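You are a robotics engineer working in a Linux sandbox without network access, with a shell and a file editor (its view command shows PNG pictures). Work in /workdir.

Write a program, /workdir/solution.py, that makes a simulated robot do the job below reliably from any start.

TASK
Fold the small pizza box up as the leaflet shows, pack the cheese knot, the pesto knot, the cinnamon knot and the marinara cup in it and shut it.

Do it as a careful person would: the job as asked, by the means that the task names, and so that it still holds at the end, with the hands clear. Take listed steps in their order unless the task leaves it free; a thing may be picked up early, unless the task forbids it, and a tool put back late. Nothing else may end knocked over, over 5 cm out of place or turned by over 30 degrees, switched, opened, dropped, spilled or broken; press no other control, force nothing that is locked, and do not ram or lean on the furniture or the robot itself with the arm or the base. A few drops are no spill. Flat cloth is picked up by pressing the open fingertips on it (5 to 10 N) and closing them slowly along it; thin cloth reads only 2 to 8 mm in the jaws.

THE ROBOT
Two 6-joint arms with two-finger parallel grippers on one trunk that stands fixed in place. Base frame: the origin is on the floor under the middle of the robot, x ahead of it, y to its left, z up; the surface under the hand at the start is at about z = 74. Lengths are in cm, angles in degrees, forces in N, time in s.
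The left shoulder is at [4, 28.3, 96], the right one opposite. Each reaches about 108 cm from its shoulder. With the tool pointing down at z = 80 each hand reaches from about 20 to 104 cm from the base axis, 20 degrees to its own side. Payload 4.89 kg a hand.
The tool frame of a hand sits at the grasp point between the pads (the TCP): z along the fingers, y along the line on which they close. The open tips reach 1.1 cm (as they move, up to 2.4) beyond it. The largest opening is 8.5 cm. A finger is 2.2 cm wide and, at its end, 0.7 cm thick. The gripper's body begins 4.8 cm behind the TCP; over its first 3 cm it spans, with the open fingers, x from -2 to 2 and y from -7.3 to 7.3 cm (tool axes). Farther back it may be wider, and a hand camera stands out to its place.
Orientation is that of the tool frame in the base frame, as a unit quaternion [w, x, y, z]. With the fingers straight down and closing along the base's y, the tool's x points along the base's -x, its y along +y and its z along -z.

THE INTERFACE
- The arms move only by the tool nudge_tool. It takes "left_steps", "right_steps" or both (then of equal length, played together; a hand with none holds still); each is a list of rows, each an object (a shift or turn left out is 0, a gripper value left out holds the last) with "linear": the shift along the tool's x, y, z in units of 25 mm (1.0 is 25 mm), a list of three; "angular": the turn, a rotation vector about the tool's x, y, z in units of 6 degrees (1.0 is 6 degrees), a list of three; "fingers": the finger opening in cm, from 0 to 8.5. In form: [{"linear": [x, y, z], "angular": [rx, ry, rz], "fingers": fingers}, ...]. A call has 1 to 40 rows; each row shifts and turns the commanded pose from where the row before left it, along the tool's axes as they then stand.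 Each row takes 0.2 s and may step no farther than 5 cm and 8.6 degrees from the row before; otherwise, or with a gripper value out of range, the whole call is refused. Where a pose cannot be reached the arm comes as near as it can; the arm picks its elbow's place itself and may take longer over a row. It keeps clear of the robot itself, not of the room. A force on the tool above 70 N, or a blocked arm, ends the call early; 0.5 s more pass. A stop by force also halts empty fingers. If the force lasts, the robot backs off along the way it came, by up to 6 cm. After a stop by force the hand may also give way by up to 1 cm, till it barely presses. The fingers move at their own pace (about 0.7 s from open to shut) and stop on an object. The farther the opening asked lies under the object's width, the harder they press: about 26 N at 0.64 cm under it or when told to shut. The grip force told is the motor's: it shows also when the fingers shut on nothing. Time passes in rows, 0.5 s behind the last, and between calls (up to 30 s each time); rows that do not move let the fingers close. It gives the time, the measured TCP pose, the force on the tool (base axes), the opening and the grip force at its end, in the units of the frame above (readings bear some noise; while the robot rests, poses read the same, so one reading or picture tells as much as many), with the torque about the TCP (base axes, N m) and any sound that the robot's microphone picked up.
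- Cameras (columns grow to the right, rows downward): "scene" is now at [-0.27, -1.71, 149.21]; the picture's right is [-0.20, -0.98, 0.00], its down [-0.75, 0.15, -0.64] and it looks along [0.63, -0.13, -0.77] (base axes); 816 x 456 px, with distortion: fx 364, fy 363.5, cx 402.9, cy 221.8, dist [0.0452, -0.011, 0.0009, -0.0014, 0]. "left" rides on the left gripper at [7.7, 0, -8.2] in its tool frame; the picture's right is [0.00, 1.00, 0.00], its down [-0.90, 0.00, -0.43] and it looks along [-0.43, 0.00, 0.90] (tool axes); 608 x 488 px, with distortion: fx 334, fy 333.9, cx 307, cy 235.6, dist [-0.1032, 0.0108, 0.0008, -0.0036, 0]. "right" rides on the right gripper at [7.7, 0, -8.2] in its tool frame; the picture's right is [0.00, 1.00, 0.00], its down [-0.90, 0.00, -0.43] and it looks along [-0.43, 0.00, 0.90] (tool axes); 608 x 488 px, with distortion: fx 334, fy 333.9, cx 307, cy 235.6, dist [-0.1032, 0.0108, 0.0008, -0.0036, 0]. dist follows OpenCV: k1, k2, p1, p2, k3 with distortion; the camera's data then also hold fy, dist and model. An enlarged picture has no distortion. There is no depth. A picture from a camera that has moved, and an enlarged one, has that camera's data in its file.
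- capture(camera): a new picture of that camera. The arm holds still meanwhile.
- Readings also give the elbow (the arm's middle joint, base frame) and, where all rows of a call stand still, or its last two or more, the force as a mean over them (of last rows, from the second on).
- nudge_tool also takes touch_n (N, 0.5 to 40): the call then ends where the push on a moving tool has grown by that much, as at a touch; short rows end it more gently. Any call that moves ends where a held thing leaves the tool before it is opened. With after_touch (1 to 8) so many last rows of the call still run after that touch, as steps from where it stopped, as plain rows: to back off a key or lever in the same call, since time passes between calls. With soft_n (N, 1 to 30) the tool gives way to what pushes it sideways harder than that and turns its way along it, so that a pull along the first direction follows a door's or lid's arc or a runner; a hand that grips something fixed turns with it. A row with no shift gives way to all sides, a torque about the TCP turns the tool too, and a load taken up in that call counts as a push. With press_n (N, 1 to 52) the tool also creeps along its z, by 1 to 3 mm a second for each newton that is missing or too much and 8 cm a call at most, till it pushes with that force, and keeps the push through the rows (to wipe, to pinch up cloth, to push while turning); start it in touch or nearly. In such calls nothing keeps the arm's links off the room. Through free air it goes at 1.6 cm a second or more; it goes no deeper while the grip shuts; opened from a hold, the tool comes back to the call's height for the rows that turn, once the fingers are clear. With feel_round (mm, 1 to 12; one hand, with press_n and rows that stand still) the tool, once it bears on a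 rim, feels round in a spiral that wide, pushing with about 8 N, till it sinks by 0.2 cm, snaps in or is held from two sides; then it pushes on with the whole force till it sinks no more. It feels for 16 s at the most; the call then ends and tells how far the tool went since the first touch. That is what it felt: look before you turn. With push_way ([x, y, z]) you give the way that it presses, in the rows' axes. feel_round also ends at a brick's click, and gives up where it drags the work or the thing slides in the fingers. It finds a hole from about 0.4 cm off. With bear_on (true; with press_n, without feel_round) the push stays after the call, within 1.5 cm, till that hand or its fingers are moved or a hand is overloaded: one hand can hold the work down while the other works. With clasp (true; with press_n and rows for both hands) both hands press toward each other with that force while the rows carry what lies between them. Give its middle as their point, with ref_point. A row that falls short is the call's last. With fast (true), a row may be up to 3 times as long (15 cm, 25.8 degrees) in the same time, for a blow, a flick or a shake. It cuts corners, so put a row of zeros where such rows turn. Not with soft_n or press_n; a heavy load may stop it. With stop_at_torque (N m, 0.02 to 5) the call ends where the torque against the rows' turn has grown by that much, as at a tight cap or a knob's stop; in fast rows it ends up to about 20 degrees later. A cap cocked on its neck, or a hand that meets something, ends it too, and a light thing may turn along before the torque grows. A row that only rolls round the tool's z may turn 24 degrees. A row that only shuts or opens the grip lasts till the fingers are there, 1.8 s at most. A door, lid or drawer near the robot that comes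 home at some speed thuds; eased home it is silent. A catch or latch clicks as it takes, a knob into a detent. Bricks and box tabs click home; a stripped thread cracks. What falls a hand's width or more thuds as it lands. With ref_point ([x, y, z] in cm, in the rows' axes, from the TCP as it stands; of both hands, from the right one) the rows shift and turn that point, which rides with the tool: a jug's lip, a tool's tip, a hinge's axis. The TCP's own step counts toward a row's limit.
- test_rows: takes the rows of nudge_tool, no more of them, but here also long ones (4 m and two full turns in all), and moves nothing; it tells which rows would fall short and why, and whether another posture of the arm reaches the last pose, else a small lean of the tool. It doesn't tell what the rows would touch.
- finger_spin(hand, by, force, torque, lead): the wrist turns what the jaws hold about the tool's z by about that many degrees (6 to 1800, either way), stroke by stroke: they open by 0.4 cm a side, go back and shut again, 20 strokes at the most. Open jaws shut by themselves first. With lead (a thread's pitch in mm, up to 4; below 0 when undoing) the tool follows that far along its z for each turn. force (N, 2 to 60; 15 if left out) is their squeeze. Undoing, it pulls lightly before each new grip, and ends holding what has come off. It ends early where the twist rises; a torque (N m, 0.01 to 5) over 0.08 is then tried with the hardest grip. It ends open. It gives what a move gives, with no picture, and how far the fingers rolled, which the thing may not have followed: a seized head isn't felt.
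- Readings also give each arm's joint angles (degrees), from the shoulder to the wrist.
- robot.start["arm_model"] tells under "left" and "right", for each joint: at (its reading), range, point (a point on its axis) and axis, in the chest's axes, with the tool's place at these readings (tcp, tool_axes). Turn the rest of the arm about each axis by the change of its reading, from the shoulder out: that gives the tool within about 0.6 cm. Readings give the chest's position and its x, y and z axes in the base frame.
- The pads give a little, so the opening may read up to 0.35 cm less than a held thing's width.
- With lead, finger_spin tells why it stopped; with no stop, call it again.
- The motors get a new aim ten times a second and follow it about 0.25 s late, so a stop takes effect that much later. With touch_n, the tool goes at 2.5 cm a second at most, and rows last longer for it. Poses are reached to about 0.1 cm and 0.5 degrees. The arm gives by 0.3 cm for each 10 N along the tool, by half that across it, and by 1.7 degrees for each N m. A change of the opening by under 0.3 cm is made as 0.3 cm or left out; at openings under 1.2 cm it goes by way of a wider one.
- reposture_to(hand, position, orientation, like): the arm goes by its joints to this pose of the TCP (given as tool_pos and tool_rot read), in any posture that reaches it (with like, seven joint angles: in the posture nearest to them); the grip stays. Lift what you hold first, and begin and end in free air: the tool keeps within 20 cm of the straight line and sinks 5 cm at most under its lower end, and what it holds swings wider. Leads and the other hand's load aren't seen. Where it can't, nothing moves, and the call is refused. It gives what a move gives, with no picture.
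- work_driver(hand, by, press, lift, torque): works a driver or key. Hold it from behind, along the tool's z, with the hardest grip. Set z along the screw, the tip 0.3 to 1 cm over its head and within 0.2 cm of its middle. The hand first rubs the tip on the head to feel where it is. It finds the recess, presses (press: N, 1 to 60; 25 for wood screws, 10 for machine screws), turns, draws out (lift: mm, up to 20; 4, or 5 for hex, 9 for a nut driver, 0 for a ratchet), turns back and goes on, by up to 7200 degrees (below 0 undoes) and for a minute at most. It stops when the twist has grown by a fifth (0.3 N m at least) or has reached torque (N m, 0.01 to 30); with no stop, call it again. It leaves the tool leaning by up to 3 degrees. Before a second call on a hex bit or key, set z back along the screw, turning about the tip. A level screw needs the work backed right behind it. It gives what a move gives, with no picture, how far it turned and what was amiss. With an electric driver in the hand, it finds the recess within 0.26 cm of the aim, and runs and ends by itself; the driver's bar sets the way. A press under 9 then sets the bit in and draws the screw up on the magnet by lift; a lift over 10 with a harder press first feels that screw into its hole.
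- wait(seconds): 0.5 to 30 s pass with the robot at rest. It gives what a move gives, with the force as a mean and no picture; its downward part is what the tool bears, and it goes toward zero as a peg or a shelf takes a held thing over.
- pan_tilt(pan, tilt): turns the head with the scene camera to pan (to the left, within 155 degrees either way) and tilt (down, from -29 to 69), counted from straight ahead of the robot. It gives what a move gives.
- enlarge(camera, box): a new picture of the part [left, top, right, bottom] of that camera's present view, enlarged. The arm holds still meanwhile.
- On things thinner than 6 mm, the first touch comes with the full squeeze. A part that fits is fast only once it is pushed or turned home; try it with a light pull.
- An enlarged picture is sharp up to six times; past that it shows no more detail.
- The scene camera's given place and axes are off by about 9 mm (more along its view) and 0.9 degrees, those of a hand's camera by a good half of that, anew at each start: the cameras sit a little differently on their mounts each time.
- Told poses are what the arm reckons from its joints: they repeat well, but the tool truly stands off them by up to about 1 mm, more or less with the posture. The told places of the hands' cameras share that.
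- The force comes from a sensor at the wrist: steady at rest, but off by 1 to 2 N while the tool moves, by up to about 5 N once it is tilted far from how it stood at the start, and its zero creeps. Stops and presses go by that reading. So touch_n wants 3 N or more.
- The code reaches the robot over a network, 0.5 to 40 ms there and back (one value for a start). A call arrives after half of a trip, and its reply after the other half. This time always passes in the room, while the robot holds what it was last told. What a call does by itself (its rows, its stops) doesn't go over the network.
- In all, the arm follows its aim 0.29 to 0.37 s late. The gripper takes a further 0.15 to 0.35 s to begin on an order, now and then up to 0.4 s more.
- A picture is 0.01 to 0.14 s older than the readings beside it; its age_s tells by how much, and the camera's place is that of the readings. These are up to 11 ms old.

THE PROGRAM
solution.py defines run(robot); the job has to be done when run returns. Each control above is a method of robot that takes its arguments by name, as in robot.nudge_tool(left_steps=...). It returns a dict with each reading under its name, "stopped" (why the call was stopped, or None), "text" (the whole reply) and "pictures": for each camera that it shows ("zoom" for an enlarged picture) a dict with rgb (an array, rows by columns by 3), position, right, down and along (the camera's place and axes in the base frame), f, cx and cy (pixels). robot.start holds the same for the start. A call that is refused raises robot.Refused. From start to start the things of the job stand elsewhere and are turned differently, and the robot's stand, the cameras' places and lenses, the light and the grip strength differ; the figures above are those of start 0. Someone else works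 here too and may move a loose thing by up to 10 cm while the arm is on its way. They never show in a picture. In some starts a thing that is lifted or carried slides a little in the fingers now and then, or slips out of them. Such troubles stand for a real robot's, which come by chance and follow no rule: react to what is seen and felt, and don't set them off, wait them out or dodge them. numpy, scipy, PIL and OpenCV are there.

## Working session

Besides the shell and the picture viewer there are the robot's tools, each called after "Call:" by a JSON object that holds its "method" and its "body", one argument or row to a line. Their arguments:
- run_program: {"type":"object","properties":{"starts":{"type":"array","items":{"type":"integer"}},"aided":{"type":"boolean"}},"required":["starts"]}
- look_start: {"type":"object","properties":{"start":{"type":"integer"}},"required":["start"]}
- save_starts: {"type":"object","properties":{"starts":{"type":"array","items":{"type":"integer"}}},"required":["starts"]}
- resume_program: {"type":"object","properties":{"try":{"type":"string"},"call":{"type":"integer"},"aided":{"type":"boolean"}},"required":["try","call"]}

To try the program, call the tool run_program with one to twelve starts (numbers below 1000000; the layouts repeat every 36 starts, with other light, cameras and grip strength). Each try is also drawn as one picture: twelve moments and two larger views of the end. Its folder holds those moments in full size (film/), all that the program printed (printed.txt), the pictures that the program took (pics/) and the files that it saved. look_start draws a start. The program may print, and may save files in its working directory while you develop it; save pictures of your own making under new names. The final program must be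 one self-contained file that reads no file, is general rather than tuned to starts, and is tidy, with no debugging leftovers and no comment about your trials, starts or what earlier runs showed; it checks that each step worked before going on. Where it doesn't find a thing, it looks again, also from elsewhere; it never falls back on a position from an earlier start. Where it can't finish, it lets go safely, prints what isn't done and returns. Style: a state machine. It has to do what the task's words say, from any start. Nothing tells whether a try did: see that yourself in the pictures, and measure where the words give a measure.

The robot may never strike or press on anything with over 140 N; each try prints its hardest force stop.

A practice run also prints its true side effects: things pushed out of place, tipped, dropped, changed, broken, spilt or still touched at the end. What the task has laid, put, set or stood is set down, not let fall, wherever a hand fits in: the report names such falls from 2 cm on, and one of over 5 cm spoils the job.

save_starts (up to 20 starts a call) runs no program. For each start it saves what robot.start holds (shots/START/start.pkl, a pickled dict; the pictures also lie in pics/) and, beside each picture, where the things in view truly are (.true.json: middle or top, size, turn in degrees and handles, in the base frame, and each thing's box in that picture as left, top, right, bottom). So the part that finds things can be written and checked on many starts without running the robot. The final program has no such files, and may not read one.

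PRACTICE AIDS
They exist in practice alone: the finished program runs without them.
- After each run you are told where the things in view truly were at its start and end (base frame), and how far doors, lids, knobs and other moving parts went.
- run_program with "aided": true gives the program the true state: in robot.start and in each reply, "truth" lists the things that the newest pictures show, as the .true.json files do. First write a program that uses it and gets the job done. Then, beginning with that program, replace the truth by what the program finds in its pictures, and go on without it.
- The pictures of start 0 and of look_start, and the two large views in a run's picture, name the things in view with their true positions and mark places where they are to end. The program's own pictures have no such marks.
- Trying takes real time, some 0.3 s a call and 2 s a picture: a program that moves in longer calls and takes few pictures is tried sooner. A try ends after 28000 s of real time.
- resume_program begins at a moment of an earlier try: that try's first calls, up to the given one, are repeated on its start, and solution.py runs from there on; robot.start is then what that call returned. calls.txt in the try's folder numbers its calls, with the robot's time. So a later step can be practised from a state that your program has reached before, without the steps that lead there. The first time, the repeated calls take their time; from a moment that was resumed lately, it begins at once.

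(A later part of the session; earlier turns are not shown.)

Call:
{"method": "run_program", "body": {
  "starts": [16,18,6,11,1,5],
  "aided": true
}}

```text
start 16: the program ran to its end; ended at 602 s after 351 calls; force stops 0; side effects: cheese knot broken; pesto knot broken; picture: runs/047_start16/film.png
truly, at the start (base frame, cm): small pizza box middle [75.9, -4.1, 74.1], turned -156.0 degrees; cheese knot middle [38.5, 21.2, 75.7], turned -86.0 degrees; small pizza box inside top [76.0, -4.2, 74.3], turned -156.0 degrees; pesto knot middle [39.0, 12.8, 75.7], turned -36.0 degrees; cinnamon knot middle [46.9, 21.7, 75.7], turned 14.0 degrees; marinara cup middle [47.4, 13.3, 75.7], turned -86.0 degrees; small pizza box right side middle [65.2, -8.9, 74.1], turned to 0.0 degrees (shut 90.0, open 0.0); small pizza box right front ear middle [60.3, 2.3, 74.1], turned to -0.0 degrees (shut 90.0, open 0.0); small pizza box right back ear middle [70.2, -20.0, 74.1], turned to 0.0 degrees (shut 90.0, open 0.0); small pizza box front wall middle [70.9, 7.1, 74.1], turned to -0.0 degrees (shut 90.0, open 0.0); small pizza box wall top middle [69.8, 9.7, 74.1], turned to -0.0 degrees (shut 90.0, open 0.0); order tray middle [43.0, 17.2, 74.6], turned -86.0 degrees; small pizza box inner wall middle [68.6, 12.3, 74.1], turned to 0.0 degrees (shut 90.0, open 0.0); small pizza box back wall middle [80.9, -15.2, 74.1], turned to -0.0 degrees (shut 90.0, open 0.0); small pizza box right lid wing middle [76.1, -30.6, 74.1], turned to 0.0 degrees (shut 90.0, open 0.0); small pizza box left side middle [86.6, 0.7, 74.1], turned to 0.0 degrees (shut 90.0, open 0.0)
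truly, at the end (base frame, cm): small pizza box middle [75.9, -4.1, 74.1], turned -156.0 degrees; cheese knot middle [38.4, 21.1, 75.7], turned -81.0 degrees; small pizza box inside top [76.0, -4.2, 74.3], turned -156.0 degrees; pesto knot middle [38.5, 12.1, 75.7], turned -42.0 degrees; cinnamon knot middle [47.1, 21.3, 75.7], turned 15.0 degrees; marinara cup middle [47.4, 13.3, 75.7], turned -86.0 degrees; order tray middle [43.0, 17.2, 74.6], turned -86.0 degrees; small pizza box right front ear middle [60.3, 2.3, 74.1], turned to -0.0 degrees (shut 90.0, open 0.0); small pizza box inner wall middle [68.6, 12.3, 74.1], turned to 0.0 degrees (shut 90.0, open 0.0); small pizza box wall top middle [69.8, 9.7, 74.1], turned to -0.0 degrees (shut 90.0, open 0.0); small pizza box front wall middle [70.9, 7.1, 74.1], turned to -0.0 degrees (shut 90.0, open 0.0); small pizza box right side middle [65.2, -8.9, 74.1], turned to 0.0 degrees (shut 90.0, open 0.0); small pizza box left front ear middle [81.6, 11.9, 74.1], turned to -0.0 degrees (shut 90.0, open 0.0)
truly, parts that move: small pizza box right side turns from 90 (shut) to 0 (open) degrees: 0 at the start, 0 to 0 on the way, 0 at the end; small pizza box right front ear turns from 90 (shut) to 0 (open) degrees: -0 at the start, -0 to -0 on the way, -0 at the end; small pizza box right back ear turns from 90 (shut) to 0 (open) degrees: 0 at the start, 0 to 0 on the way, 0 at the end; small pizza box front wall turns from 90 (shut) to 0 (open) degrees: -0 at the start, -0 to -0 on the way, -0 at the end; small pizza box wall top turns from 90 (shut) to 0 (open) degrees: -0 at the start, -0 to -0 on the way, -0 at the end; small pizza box inner wall turns from 90 (shut) to 0 (open) degrees: 0 at the start, 0 to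 0 on the way, 0 at the end; small pizza box back wall turns from 90 (shut) to 0 (open) degrees: -0 at the start, -0 to -0 on the way, -0 at the end; small pizza box right lid wing turns from 90 (shut) to 0 (open) degrees: 0 at the start, 0 to 0 on the way, 0 at the end

start 18: the program ran to its end; ended at 571 s after 328 calls; force stops 0; side effects: pesto knot broken; picture: runs/047_start18/film.png
truly, at the start (base frame, cm): small pizza box middle [71.1, -18.8, 74.1], turned -153.0 degrees; cheese knot middle [39.9, 3.0, 75.7], turned -24.0 degrees; small pizza box inside top [71.2, -19.0, 74.3], turned -153.0 degrees; pesto knot middle [47.6, -0.5, 75.7], turned 26.0 degrees; cinnamon knot middle [43.4, 10.6, 75.7], turned 76.0 degrees; marinara cup middle [51.0, 7.2, 75.7], turned -24.0 degrees; small pizza box right side middle [60.7, -24.1, 74.1], turned to -0.0 degrees (shut 90.0, open 0.0); small pizza box right front ear middle [55.2, -13.2, 74.1], turned to -0.0 degrees (shut 90.0, open 0.0); small pizza box right back ear middle [66.2, -35.0, 74.1], turned to 0.0 degrees (shut 90.0, open 0.0); order tray middle [45.5, 5.1, 74.6], turned -24.0 degrees; small pizza box inner wall middle [63.1, -2.8, 74.1], turned to -0.0 degrees (shut 90.0, open 0.0); small pizza box front wall middle [65.6, -7.9, 74.1], turned to -0.0 degrees (shut 90.0, open 0.0); small pizza box wall top middle [64.3, -5.3, 74.1], turned to -0.0 degrees (shut 90.0, open 0.0); small pizza box left front ear middle [76.1, -2.6, 74.1], turned to -0.0 degrees (shut 90.0, open 0.0); small pizza box back wall middle [76.7, -29.8, 74.1], turned to -0.0 degrees (shut 90.0, open 0.0); small pizza box right lid wing middle [72.5, -45.3, 74.1], turned to 0.0 degrees (shut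 90.0, open 0.0)
truly, at the end (base frame, cm): small pizza box middle [71.1, -18.8, 74.1], turned -153.0 degrees; cheese knot middle [40.1, 2.6, 75.7], turned -15.0 degrees; small pizza box inside top [71.2, -19.0, 74.3], turned -153.0 degrees; pesto knot middle [47.8, -0.3, 75.7], turned 36.0 degrees; cinnamon knot middle [43.3, 9.9, 75.7], turned 70.0 degrees; marinara cup middle [51.0, 7.2, 75.7], turned -24.0 degrees; order tray middle [45.5, 5.1, 74.6], turned -24.0 degrees; small pizza box inner wall middle [63.1, -2.8, 74.1], turned to -0.0 degrees (shut 90.0, open 0.0); small pizza box right front ear middle [55.2, -13.2, 74.1], turned to -0.0 degrees (shut 90.0, open 0.0); small pizza box wall top middle [64.3, -5.3, 74.1], turned to -0.0 degrees (shut 90.0, open 0.0); small pizza box front wall middle [65.6, -7.9, 74.1], turned to -0.0 degrees (shut 90.0, open 0.0); small pizza box left front ear middle [76.1, -2.6, 74.1], turned to -0.0 degrees (shut 90.0, open 0.0); small pizza box right side middle [60.7, -24.1, 74.1], turned to -0.0 degrees (shut 90.0, open 0.0)
truly, parts that move: small pizza box right side turns from 90 (shut) to 0 (open) degrees: -0 at the start, -0 to -0 on the way, -0 at the end; small pizza box right front ear turns from 90 (shut) to 0 (open) degrees: -0 at the start, -0 to -0 on the way, -0 at the end; small pizza box right back ear turns from 90 (shut) to 0 (open) degrees: 0 at the start, 0 to 0 on the way, 0 at the end; small pizza box inner wall turns from 90 (shut) to 0 (open) degrees: -0 at the start, -0 to -0 on the way, -0 at the end; small pizza box front wall turns from 90 (shut) to 0 (open) degrees: -0 at the start, -0 to -0 on the way, -0 at the end; small pizza box wall top turns from 90 (shut) to 0 (open) degrees: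 -0 at the start, -0 to -0 on the way, -0 at the end; small pizza box left front ear turns from 90 (shut) to 0 (open) degrees: -0 at the start, -0 to -0 on the way, -0 at the end; small pizza box back wall turns from 90 (shut) to 0 (open) degrees: -0 at the start, -0 to -0 on the way, -0 at the end

start 6: the program ran to its end; ended at 524 s after 300 calls; force stops 0; side effects: none; picture: runs/047_start6/film.png
truly, at the start (base frame, cm): small pizza box middle [71.8, -9.4, 74.1], turned -118.0 degrees; cheese knot middle [43.9, 20.3, 75.7], turned -73.0 degrees; small pizza box inside top [72.0, -9.5, 74.3], turned -118.0 degrees; pesto knot middle [46.4, 12.3, 75.7], turned -23.0 degrees; cinnamon knot middle [52.0, 22.7, 75.7], turned 27.0 degrees; marinara cup middle [54.4, 14.7, 75.7], turned -73.0 degrees; small pizza box right front ear middle [55.5, -14.0, 74.1], turned to -0.0 degrees (shut 90.0, open 0.0); small pizza box front wall middle [61.1, -3.7, 74.1], turned to -0.0 degrees (shut 90.0, open 0.0); small pizza box wall top middle [58.5, -2.3, 74.1], turned to -0.0 degrees (shut 90.0, open 0.0); small pizza box inner wall middle [56.0, -1.0, 74.1], turned to -0.0 degrees (shut 90.0, open 0.0); small pizza box right side middle [66.3, -19.8, 74.1], turned to 0.0 degrees (shut 90.0, open 0.0); order tray middle [49.2, 17.5, 74.6], turned -73.0 degrees; small pizza box left front ear middle [66.6, 6.7, 74.1], turned to -0.0 degrees (shut 90.0, open 0.0); small pizza box right back ear middle [77.1, -25.5, 74.1], turned to 0.0 degrees (shut 90.0, open 0.0); small pizza box left side middle [77.4, 0.9, 74.1], turned to 0.0 degrees (shut 90.0, open 0.0); small pizza box back wall middle [82.6, -15.2, 74.1], turned to -0.0 degrees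 (shut 90.0, open 0.0)
truly, at the end (base frame, cm): small pizza box middle [71.8, -9.4, 74.1], turned -118.0 degrees; cheese knot middle [43.9, 20.0, 75.7], turned -77.0 degrees; small pizza box inside top [72.0, -9.5, 74.3], turned -118.0 degrees; pesto knot middle [46.2, 12.1, 75.7], turned -28.0 degrees; cinnamon knot middle [51.9, 22.5, 75.7], turned 28.0 degrees; marinara cup middle [54.4, 14.7, 75.7], turned -73.0 degrees; order tray middle [49.2, 17.5, 74.6], turned -73.0 degrees; small pizza box left front ear middle [66.6, 6.7, 74.1], turned to -0.0 degrees (shut 90.0, open 0.0); small pizza box inner wall middle [56.0, -1.0, 74.1], turned to -0.0 degrees (shut 90.0, open 0.0); small pizza box wall top middle [58.5, -2.3, 74.1], turned to -0.0 degrees (shut 90.0, open 0.0); small pizza box front wall middle [61.1, -3.7, 74.1], turned to -0.0 degrees (shut 90.0, open 0.0); small pizza box left side middle [77.4, 0.9, 74.1], turned to 0.0 degrees (shut 90.0, open 0.0); small pizza box right front ear middle [55.5, -14.0, 74.1], turned to -0.0 degrees (shut 90.0, open 0.0)
truly, parts that move: small pizza box right front ear turns from 90 (shut) to 0 (open) degrees: -0 at the start, -0 to -0 on the way, -0 at the end; small pizza box front wall turns from 90 (shut) to 0 (open) degrees: -0 at the start, -0 to -0 on the way, -0 at the end; small pizza box wall top turns from 90 (shut) to 0 (open) degrees: -0 at the start, -0 to -0 on the way, -0 at the end; small pizza box inner wall turns from 90 (shut) to 0 (open) degrees: -0 at the start, -0 to -0 on the way, -0 at the end; small pizza box right side turns from 90 (shut) to 0 (open) degrees: 0 at the start, 0 to 0 on the way, 0 at the end; small pizza box left front ear turns from 90 (shut) to 0 (open) degrees: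 -0 at the start, -0 to -0 on the way, -0 at the end; small pizza box right back ear turns from 90 (shut) to 0 (open) degrees: 0 at the start, 0 to 0 on the way, 0 at the end; small pizza box left side turns from 90 (shut) to 0 (open) degrees: 0 at the start, 0 to 0 on the way, 0 at the end

start 11: the program ran to its end; ended at 587 s after 331 calls; force stops 0; side effects: none; picture: runs/047_start11/film.png
truly, at the start (base frame, cm): small pizza box middle [81.4, -4.7, 74.1], turned -159.0 degrees; cheese knot middle [60.7, 24.2, 75.7], turned 148.0 degrees; small pizza box inside top [81.5, -4.9, 74.3], turned -159.0 degrees; pesto knot middle [53.6, 28.7, 75.7], turned -162.0 degrees; cinnamon knot middle [56.3, 17.1, 75.7], turned -112.0 degrees; marinara cup middle [49.2, 21.5, 75.7], turned 148.0 degrees; order tray middle [54.9, 22.9, 74.6], turned 148.0 degrees; small pizza box right side middle [70.5, -8.9, 74.1], turned to 0.0 degrees (shut 90.0, open 0.0); small pizza box right front ear middle [66.1, 2.5, 74.1], turned to -0.0 degrees (shut 90.0, open 0.0); small pizza box right back ear middle [74.9, -20.3, 74.1], turned to 0.0 degrees (shut 90.0, open 0.0); small pizza box front wall middle [77.0, 6.7, 74.1], turned to -0.0 degrees (shut 90.0, open 0.0); small pizza box inner wall middle [74.9, 12.0, 74.1], turned to -0.0 degrees (shut 90.0, open 0.0); small pizza box wall top middle [75.9, 9.4, 74.1], turned to -0.0 degrees (shut 90.0, open 0.0); small pizza box back wall middle [85.8, -16.1, 74.1], turned to -0.0 degrees (shut 90.0, open 0.0); small pizza box right lid wing middle [80.2, -31.2, 74.1], turned to 0.0 degrees (shut 90.0, open 0.0)
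truly, at the end (base frame, cm): small pizza box middle [81.4, -4.7, 74.1], turned -159.0 degrees; cheese knot middle [61.0, 24.4, 75.7], turned 135.0 degrees; small pizza box inside top [81.5, -4.9, 74.3], turned -159.0 degrees; pesto knot middle [53.7, 28.0, 75.7], turned -167.0 degrees; cinnamon knot middle [56.2, 16.9, 75.7], turned -115.0 degrees; marinara cup middle [49.2, 21.5, 75.7], turned 148.0 degrees; order tray middle [54.9, 22.9, 74.6], turned 148.0 degrees; small pizza box right front ear middle [66.1, 2.5, 74.1], turned to -0.0 degrees (shut 90.0, open 0.0); small pizza box inner wall middle [74.9, 12.0, 74.1], turned to -0.0 degrees (shut 90.0, open 0.0); small pizza box wall top middle [75.9, 9.4, 74.1], turned to -0.0 degrees (shut 90.0, open 0.0); small pizza box front wall middle [77.0, 6.7, 74.1], turned to -0.0 degrees (shut 90.0, open 0.0); small pizza box right side middle [70.5, -8.9, 74.1], turned to 0.0 degrees (shut 90.0, open 0.0); small pizza box left front ear middle [87.9, 10.9, 74.1], turned to -0.0 degrees (shut 90.0, open 0.0); small pizza box left side middle [92.3, -0.5, 74.1], turned to 0.0 degrees (shut 90.0, open 0.0); small pizza box right back ear middle [74.9, -20.3, 74.1], turned to 0.0 degrees (shut 90.0, open 0.0); box leaflet middle [100.5, 14.9, 87.3], turned -53.0 degrees
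truly, parts that move: small pizza box right side turns from 90 (shut) to 0 (open) degrees: 0 at the start, 0 to 0 on the way, 0 at the end; small pizza box right front ear turns from 90 (shut) to 0 (open) degrees: -0 at the start, -0 to -0 on the way, -0 at the end; small pizza box right back ear turns from 90 (shut) to 0 (open) degrees: 0 at the start, 0 to 0 on the way, 0 at the end; small pizza box front wall turns from 90 (shut) to 0 (open) degrees: -0 at the start, -0 to -0 on the way, -0 at the end; small pizza box inner wall turns from 90 (shut) to 0 (open) degrees: -0 at the start, -0 to -0 on the way, -0 at the end; small pizza box wall top turns from 90 (shut) to 0 (open) degrees: -0 at the start, -0 to -0 on the way, -0 at the end; small pizza box back wall turns from 90 (shut) to 0 (open) degrees: -0 at the start, -0 to -0 on the way, -0 at the end; small pizza box right lid wing turns from 90 (shut) to 0 (open) degrees: 0 at the start, 0 to 0 on the way, 0 at the end

start 1: the program ran to its end; ended at 581 s after 328 calls; force stops 0; side effects: none; picture: runs/047_start1/film.png
truly, at the start (base frame, cm): small pizza box middle [83.0, -19.7, 74.1], turned -171.0 degrees; cheese knot middle [57.4, 5.7, 75.7], turned 1.0 degrees; small pizza box inside top [83.0, -19.9, 74.3], turned -171.0 degrees; pesto knot middle [65.8, 5.9, 75.7], turned 51.0 degrees; cinnamon knot middle [57.3, 14.1, 75.7], turned 101.0 degrees; marinara cup middle [65.7, 14.3, 75.7], turned 1.0 degrees; small pizza box right back ear middle [73.2, -33.5, 74.1], turned to 0.0 degrees (shut 90.0, open 0.0); small pizza box right lid wing middle [76.0, -45.3, 74.1], turned to 0.0 degrees (shut 90.0, open 0.0); order tray middle [61.6, 10.0, 74.6], turned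 1.0 degrees; small pizza box right side middle [71.4, -21.5, 74.1], turned to 0.0 degrees (shut 90.0, open 0.0); small pizza box back wall middle [84.8, -31.8, 74.1], turned to -0.0 degrees (shut 90.0, open 0.0); small pizza box lid middle [86.6, -43.3, 74.1], turned to -0.0 degrees (shut 90.0, open 0.0); small pizza box lid flap middle [88.3, -54.5, 74.1], turned to 0.0 degrees (shut 90.0, open 0.0); small pizza box right front ear middle [69.5, -9.3, 74.1], turned to -0.0 degrees (shut 90.0, open 0.0); small pizza box left lid wing middle [97.2, -42.1, 74.1], turned to 0.0 degrees (shut 90.0, open 0.0); small pizza box left back ear middle [96.4, -30.0, 74.1], turned to 0.0 degrees (shut 90.0, open 0.0)
truly, at the end (base frame, cm): small pizza box middle [83.0, -19.7, 74.1], turned -171.0 degrees; cheese knot middle [57.5, 5.5, 75.7], turned -12.0 degrees; small pizza box inside top [83.0, -19.9, 74.3], turned -171.0 degrees; pesto knot middle [65.6, 5.6, 75.7], turned 55.0 degrees; cinnamon knot middle [57.2, 14.1, 75.7], turned 101.0 degrees; marinara cup middle [65.7, 14.3, 75.7], turned 1.0 degrees; order tray middle [61.6, 10.0, 74.6], turned 1.0 degrees; small pizza box right front ear middle [69.5, -9.3, 74.1], turned to -0.0 degrees (shut 90.0, open 0.0); small pizza box inner wall middle [80.3, -1.9, 74.1], turned to 0.0 degrees (shut 90.0, open 0.0); small pizza box wall top middle [80.7, -4.7, 74.1], turned to -0.0 degrees (shut 90.0, open 0.0); small pizza box front wall middle [81.1, -7.6, 74.1], turned to -0.0 degrees (shut 90.0, open 0.0); small pizza box right side middle [71.4, -21.5, 74.1], turned to 0.0 degrees (shut 90.0, open 0.0); small pizza box left front ear middle [92.7, -5.8, 74.1], turned to -0.0 degrees (shut 90.0, open 0.0)
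truly, parts that move: small pizza box right back ear turns from 90 (shut) to 0 (open) degrees: 0 at the start, 0 to 0 on the way, 0 at the end; small pizza box right lid wing turns from 90 (shut) to 0 (open) degrees: 0 at the start, 0 to 0 on the way, 0 at the end; small pizza box right side turns from 90 (shut) to 0 (open) degrees: 0 at the start, 0 to 0 on the way, 0 at the end; small pizza box back wall turns from 90 (shut) to 0 (open) degrees: -0 at the start, -0 to -0 on the way, -0 at the end; small pizza box lid turns from 90 (shut) to 0 (open) degrees: -0 at the start, -0 to -0 on the way, -0 at the end; small pizza box lid flap turns from 90 (shut) to 0 (open) degrees: 0 at the start, 0 to 0 on the way, 0 at the end; small pizza box right front ear turns from 90 (shut) to 0 (open) degrees: -0 at the start, -0 to -0 on the way, -0 at the end; small pizza box left lid wing turns from 90 (shut) to 0 (open) degrees: 0 at the start, 0 to 0 on the way, 0 at the end

start 5: the program ran to its end; ended at 539 s after 326 calls; force stops 0; side effects: none; picture: runs/047_start5/film.png
truly, at the start (base frame, cm): small pizza box middle [78.0, -23.2, 74.1], turned 166.0 degrees; cheese knot middle [82.9, 13.7, 75.7], turned -44.0 degrees; small pizza box inside top [77.9, -23.4, 74.3], turned 166.0 degrees; pesto knot middle [89.0, 7.9, 75.7], turned 6.0 degrees; cinnamon knot middle [88.7, 19.8, 75.7], turned 56.0 degrees; marinara cup middle [94.8, 14.0, 75.7], turned -44.0 degrees; small pizza box right back ear middle [63.7, -32.2, 74.1], turned to 0.0 degrees (shut 90.0, open 0.0); small pizza box right side middle [66.6, -20.4, 74.1], turned to 0.0 degrees (shut 90.0, open 0.0); small pizza box right lid wing middle [61.7, -44.2, 74.1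], turned to 0.0 degrees (shut 90.0, open 0.0); small pizza box back wall middle [75.0, -35.1, 74.1], turned to -0.0 degrees (shut 90.0, open 0.0); small pizza box right front ear middle [69.5, -8.5, 74.1], turned to -0.0 degrees (shut 90.0, open 0.0); small pizza box lid middle [72.2, -46.5, 74.1], turned to 0.0 degrees (shut 90.0, open 0.0); small pizza box front wall middle [80.9, -11.4, 74.1], turned to -0.0 degrees (shut 90.0, open 0.0); small pizza box wall top middle [81.6, -8.6, 74.1], turned to -0.0 degrees (shut 90.0, open 0.0); small pizza box inner wall middle [82.3, -5.8, 74.1], turned to 0.0 degrees (shut 90.0, open 0.0); small pizza box left back ear middle [86.4, -37.9, 74.1], turned to 0.0 degrees (shut 90.0, open 0.0)
truly, at the end (base frame, cm): small pizza box middle [78.0, -23.2, 74.1], turned 166.0 degrees; cheese knot middle [82.8, 13.4, 75.7], turned -35.0 degrees; small pizza box inside top [77.9, -23.4, 74.3], turned 166.0 degrees; pesto knot middle [89.0, 8.0, 75.7], turned 3.0 degrees; cinnamon knot middle [88.6, 19.5, 75.7], turned 57.0 degrees; marinara cup middle [94.8, 14.0, 75.7], turned -44.0 degrees; order tray middle [88.9, 13.9, 74.6], turned -44.0 degrees; small pizza box inner wall middle [82.3, -5.8, 74.1], turned to 0.0 degrees (shut 90.0, open 0.0); small pizza box back wall middle [75.0, -35.1, 74.1], turned to -0.0 degrees (shut 90.0, open 0.0); small pizza box wall top middle [81.6, -8.6, 74.1], turned to -0.0 degrees (shut 90.0, open 0.0); small pizza box right back ear middle [63.7, -32.2, 74.1], turned to 0.0 degrees (shut 90.0, open 0.0); small pizza box lid middle [72.2, -46.5, 74.1], turned to 0.0 degrees (shut 90.0, open 0.0); small pizza box right lid wing middle [61.7, -44.2, 74.1], turned to 0.0 degrees (shut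 90.0, open 0.0); small pizza box front wall middle [80.9, -11.4, 74.1], turned to -0.0 degrees (shut 90.0, open 0.0); small pizza box left back ear middle [86.4, -37.9, 74.1], turned to 0.0 degrees (shut 90.0, open 0.0); small pizza box left lid wing middle [82.5, -49.4, 74.1], turned to 0.0 degrees (shut 90.0, open 0.0)
truly, parts that move: small pizza box right back ear turns from 90 (shut) to 0 (open) degrees: 0 at the start, 0 to 0 on the way, 0 at the end; small pizza box right side turns from 90 (shut) to 0 (open) degrees: 0 at the start, 0 to 0 on the way, 0 at the end; small pizza box right lid wing turns from 90 (shut) to 0 (open) degrees: 0 at the start, 0 to 0 on the way, 0 at the end; small pizza box back wall turns from 90 (shut) to 0 (open) degrees: -0 at the start, -0 to -0 on the way, -0 at the end; small pizza box right front ear turns from 90 (shut) to 0 (open) degrees: -0 at the start, -0 to -0 on the way, -0 at the end; small pizza box lid turns from 90 (shut) to 0 (open) degrees: 0 at the start, 0 to 0 on the way, 0 at the end; small pizza box front wall turns from 90 (shut) to 0 (open) degrees: -0 at the start, -0 to -0 on the way, -0 at the end; small pizza box wall top turns from 90 (shut) to 0 (open) degrees: -0 at the start, -0 to -0 on the way, -0 at the end
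```

```bash
cd /workdir; ls; ls runs | tail -30; wc -l src/*.py; cat dev/x_grip.py
```

```text
__pycache__
dev
pics
runs
shots
show_true.py
solution.py
src
start0
040_start4
041_start30
042_start13
042_start30
043_start30
044_start0
044_start13
044_start2
044_start29
044_start30
044_start4
045_start29
046_start1
046_start10
046_start11
046_start14
046_start15
046_start16
046_start17
046_start18
046_start5
046_start6
046_start8
046_start9
047_start1
047_start11
047_start16
047_start18
047_start5
047_start6
  182 src/a_base.py
   89 src/b_arm.py
  250 src/c_see.py
  170 src/d_room.py
  429 src/e_plan.py
  301 src/f_move.py
  485 src/g_job.py
 1906 total

def experiment(self):
    self.views = []
    base = int(abs(self.box.pose[0]) * 10) % 3
    for k, name in enumerate(THINGS[:3]):
        kind = 'ABC'[(k + base) % 3]
        task = self.task = Packing(name, SLOTS[k], self.places)
        place = self.places[name]
        best = (-9,)
        for hand in HANDS:
            for yaw in task.yaws(self.room, self.box):
                m = rate_poses(self.room, hand, A([[[*place, TABLE + 13], [*place, TABLE + 9]]]), A([[down(yaw)] * 2]), 6)[0][0]
                best = max(best, (min(m, 5) - abs(wrap(yaw - 180)) / 100, hand, yaw))
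        _, hand, yaw = best
        self.travel({hand: Pose(A([*place, TABLE + 13]), down(yaw), 7)})
        for rep in range(10):
            if rep % 3 == 0:
                self.go(hand, [Pose(A([*self.places[name], TABLE + 13]), down(yaw), 7)], rest=2)
                self.spot(self.picture(hand))
            grip = Pose(A([*self.places[name], TABLE + 3.05]), down(yaw))
            self.go(hand, [grip], rest=1)
            L('## TRIAL', kind, name, rep)
            goal = 4.6 if k == 2 else 4.3
            try:
                if kind == 'A': self.close_softly(hand)
                elif kind == 'B':
                    for opening in np.arange(5.2, goal - 0.1, -0.3): self.stay(hand, opening)
                else: self.stay(hand, goal)
            except Trouble as e: L('!!', e)
            L('## HELD', self.read(hand, 'opening'), self.read(hand, 'grasp_force'))
            self.go(hand, [shifted(grip, 1.5 * UP)], step=1, rest=6)
            L('## UP', self.read(hand, 'opening'), self.read(hand, 'grasp_force'))
            self.go(hand, [grip], step=0.5, rest=1)
            self.stay(hand, 6.5)
        self.rise(hand)
    self.done.update(t.name for g in self.groups for t in g)
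Job.choose = experiment
```

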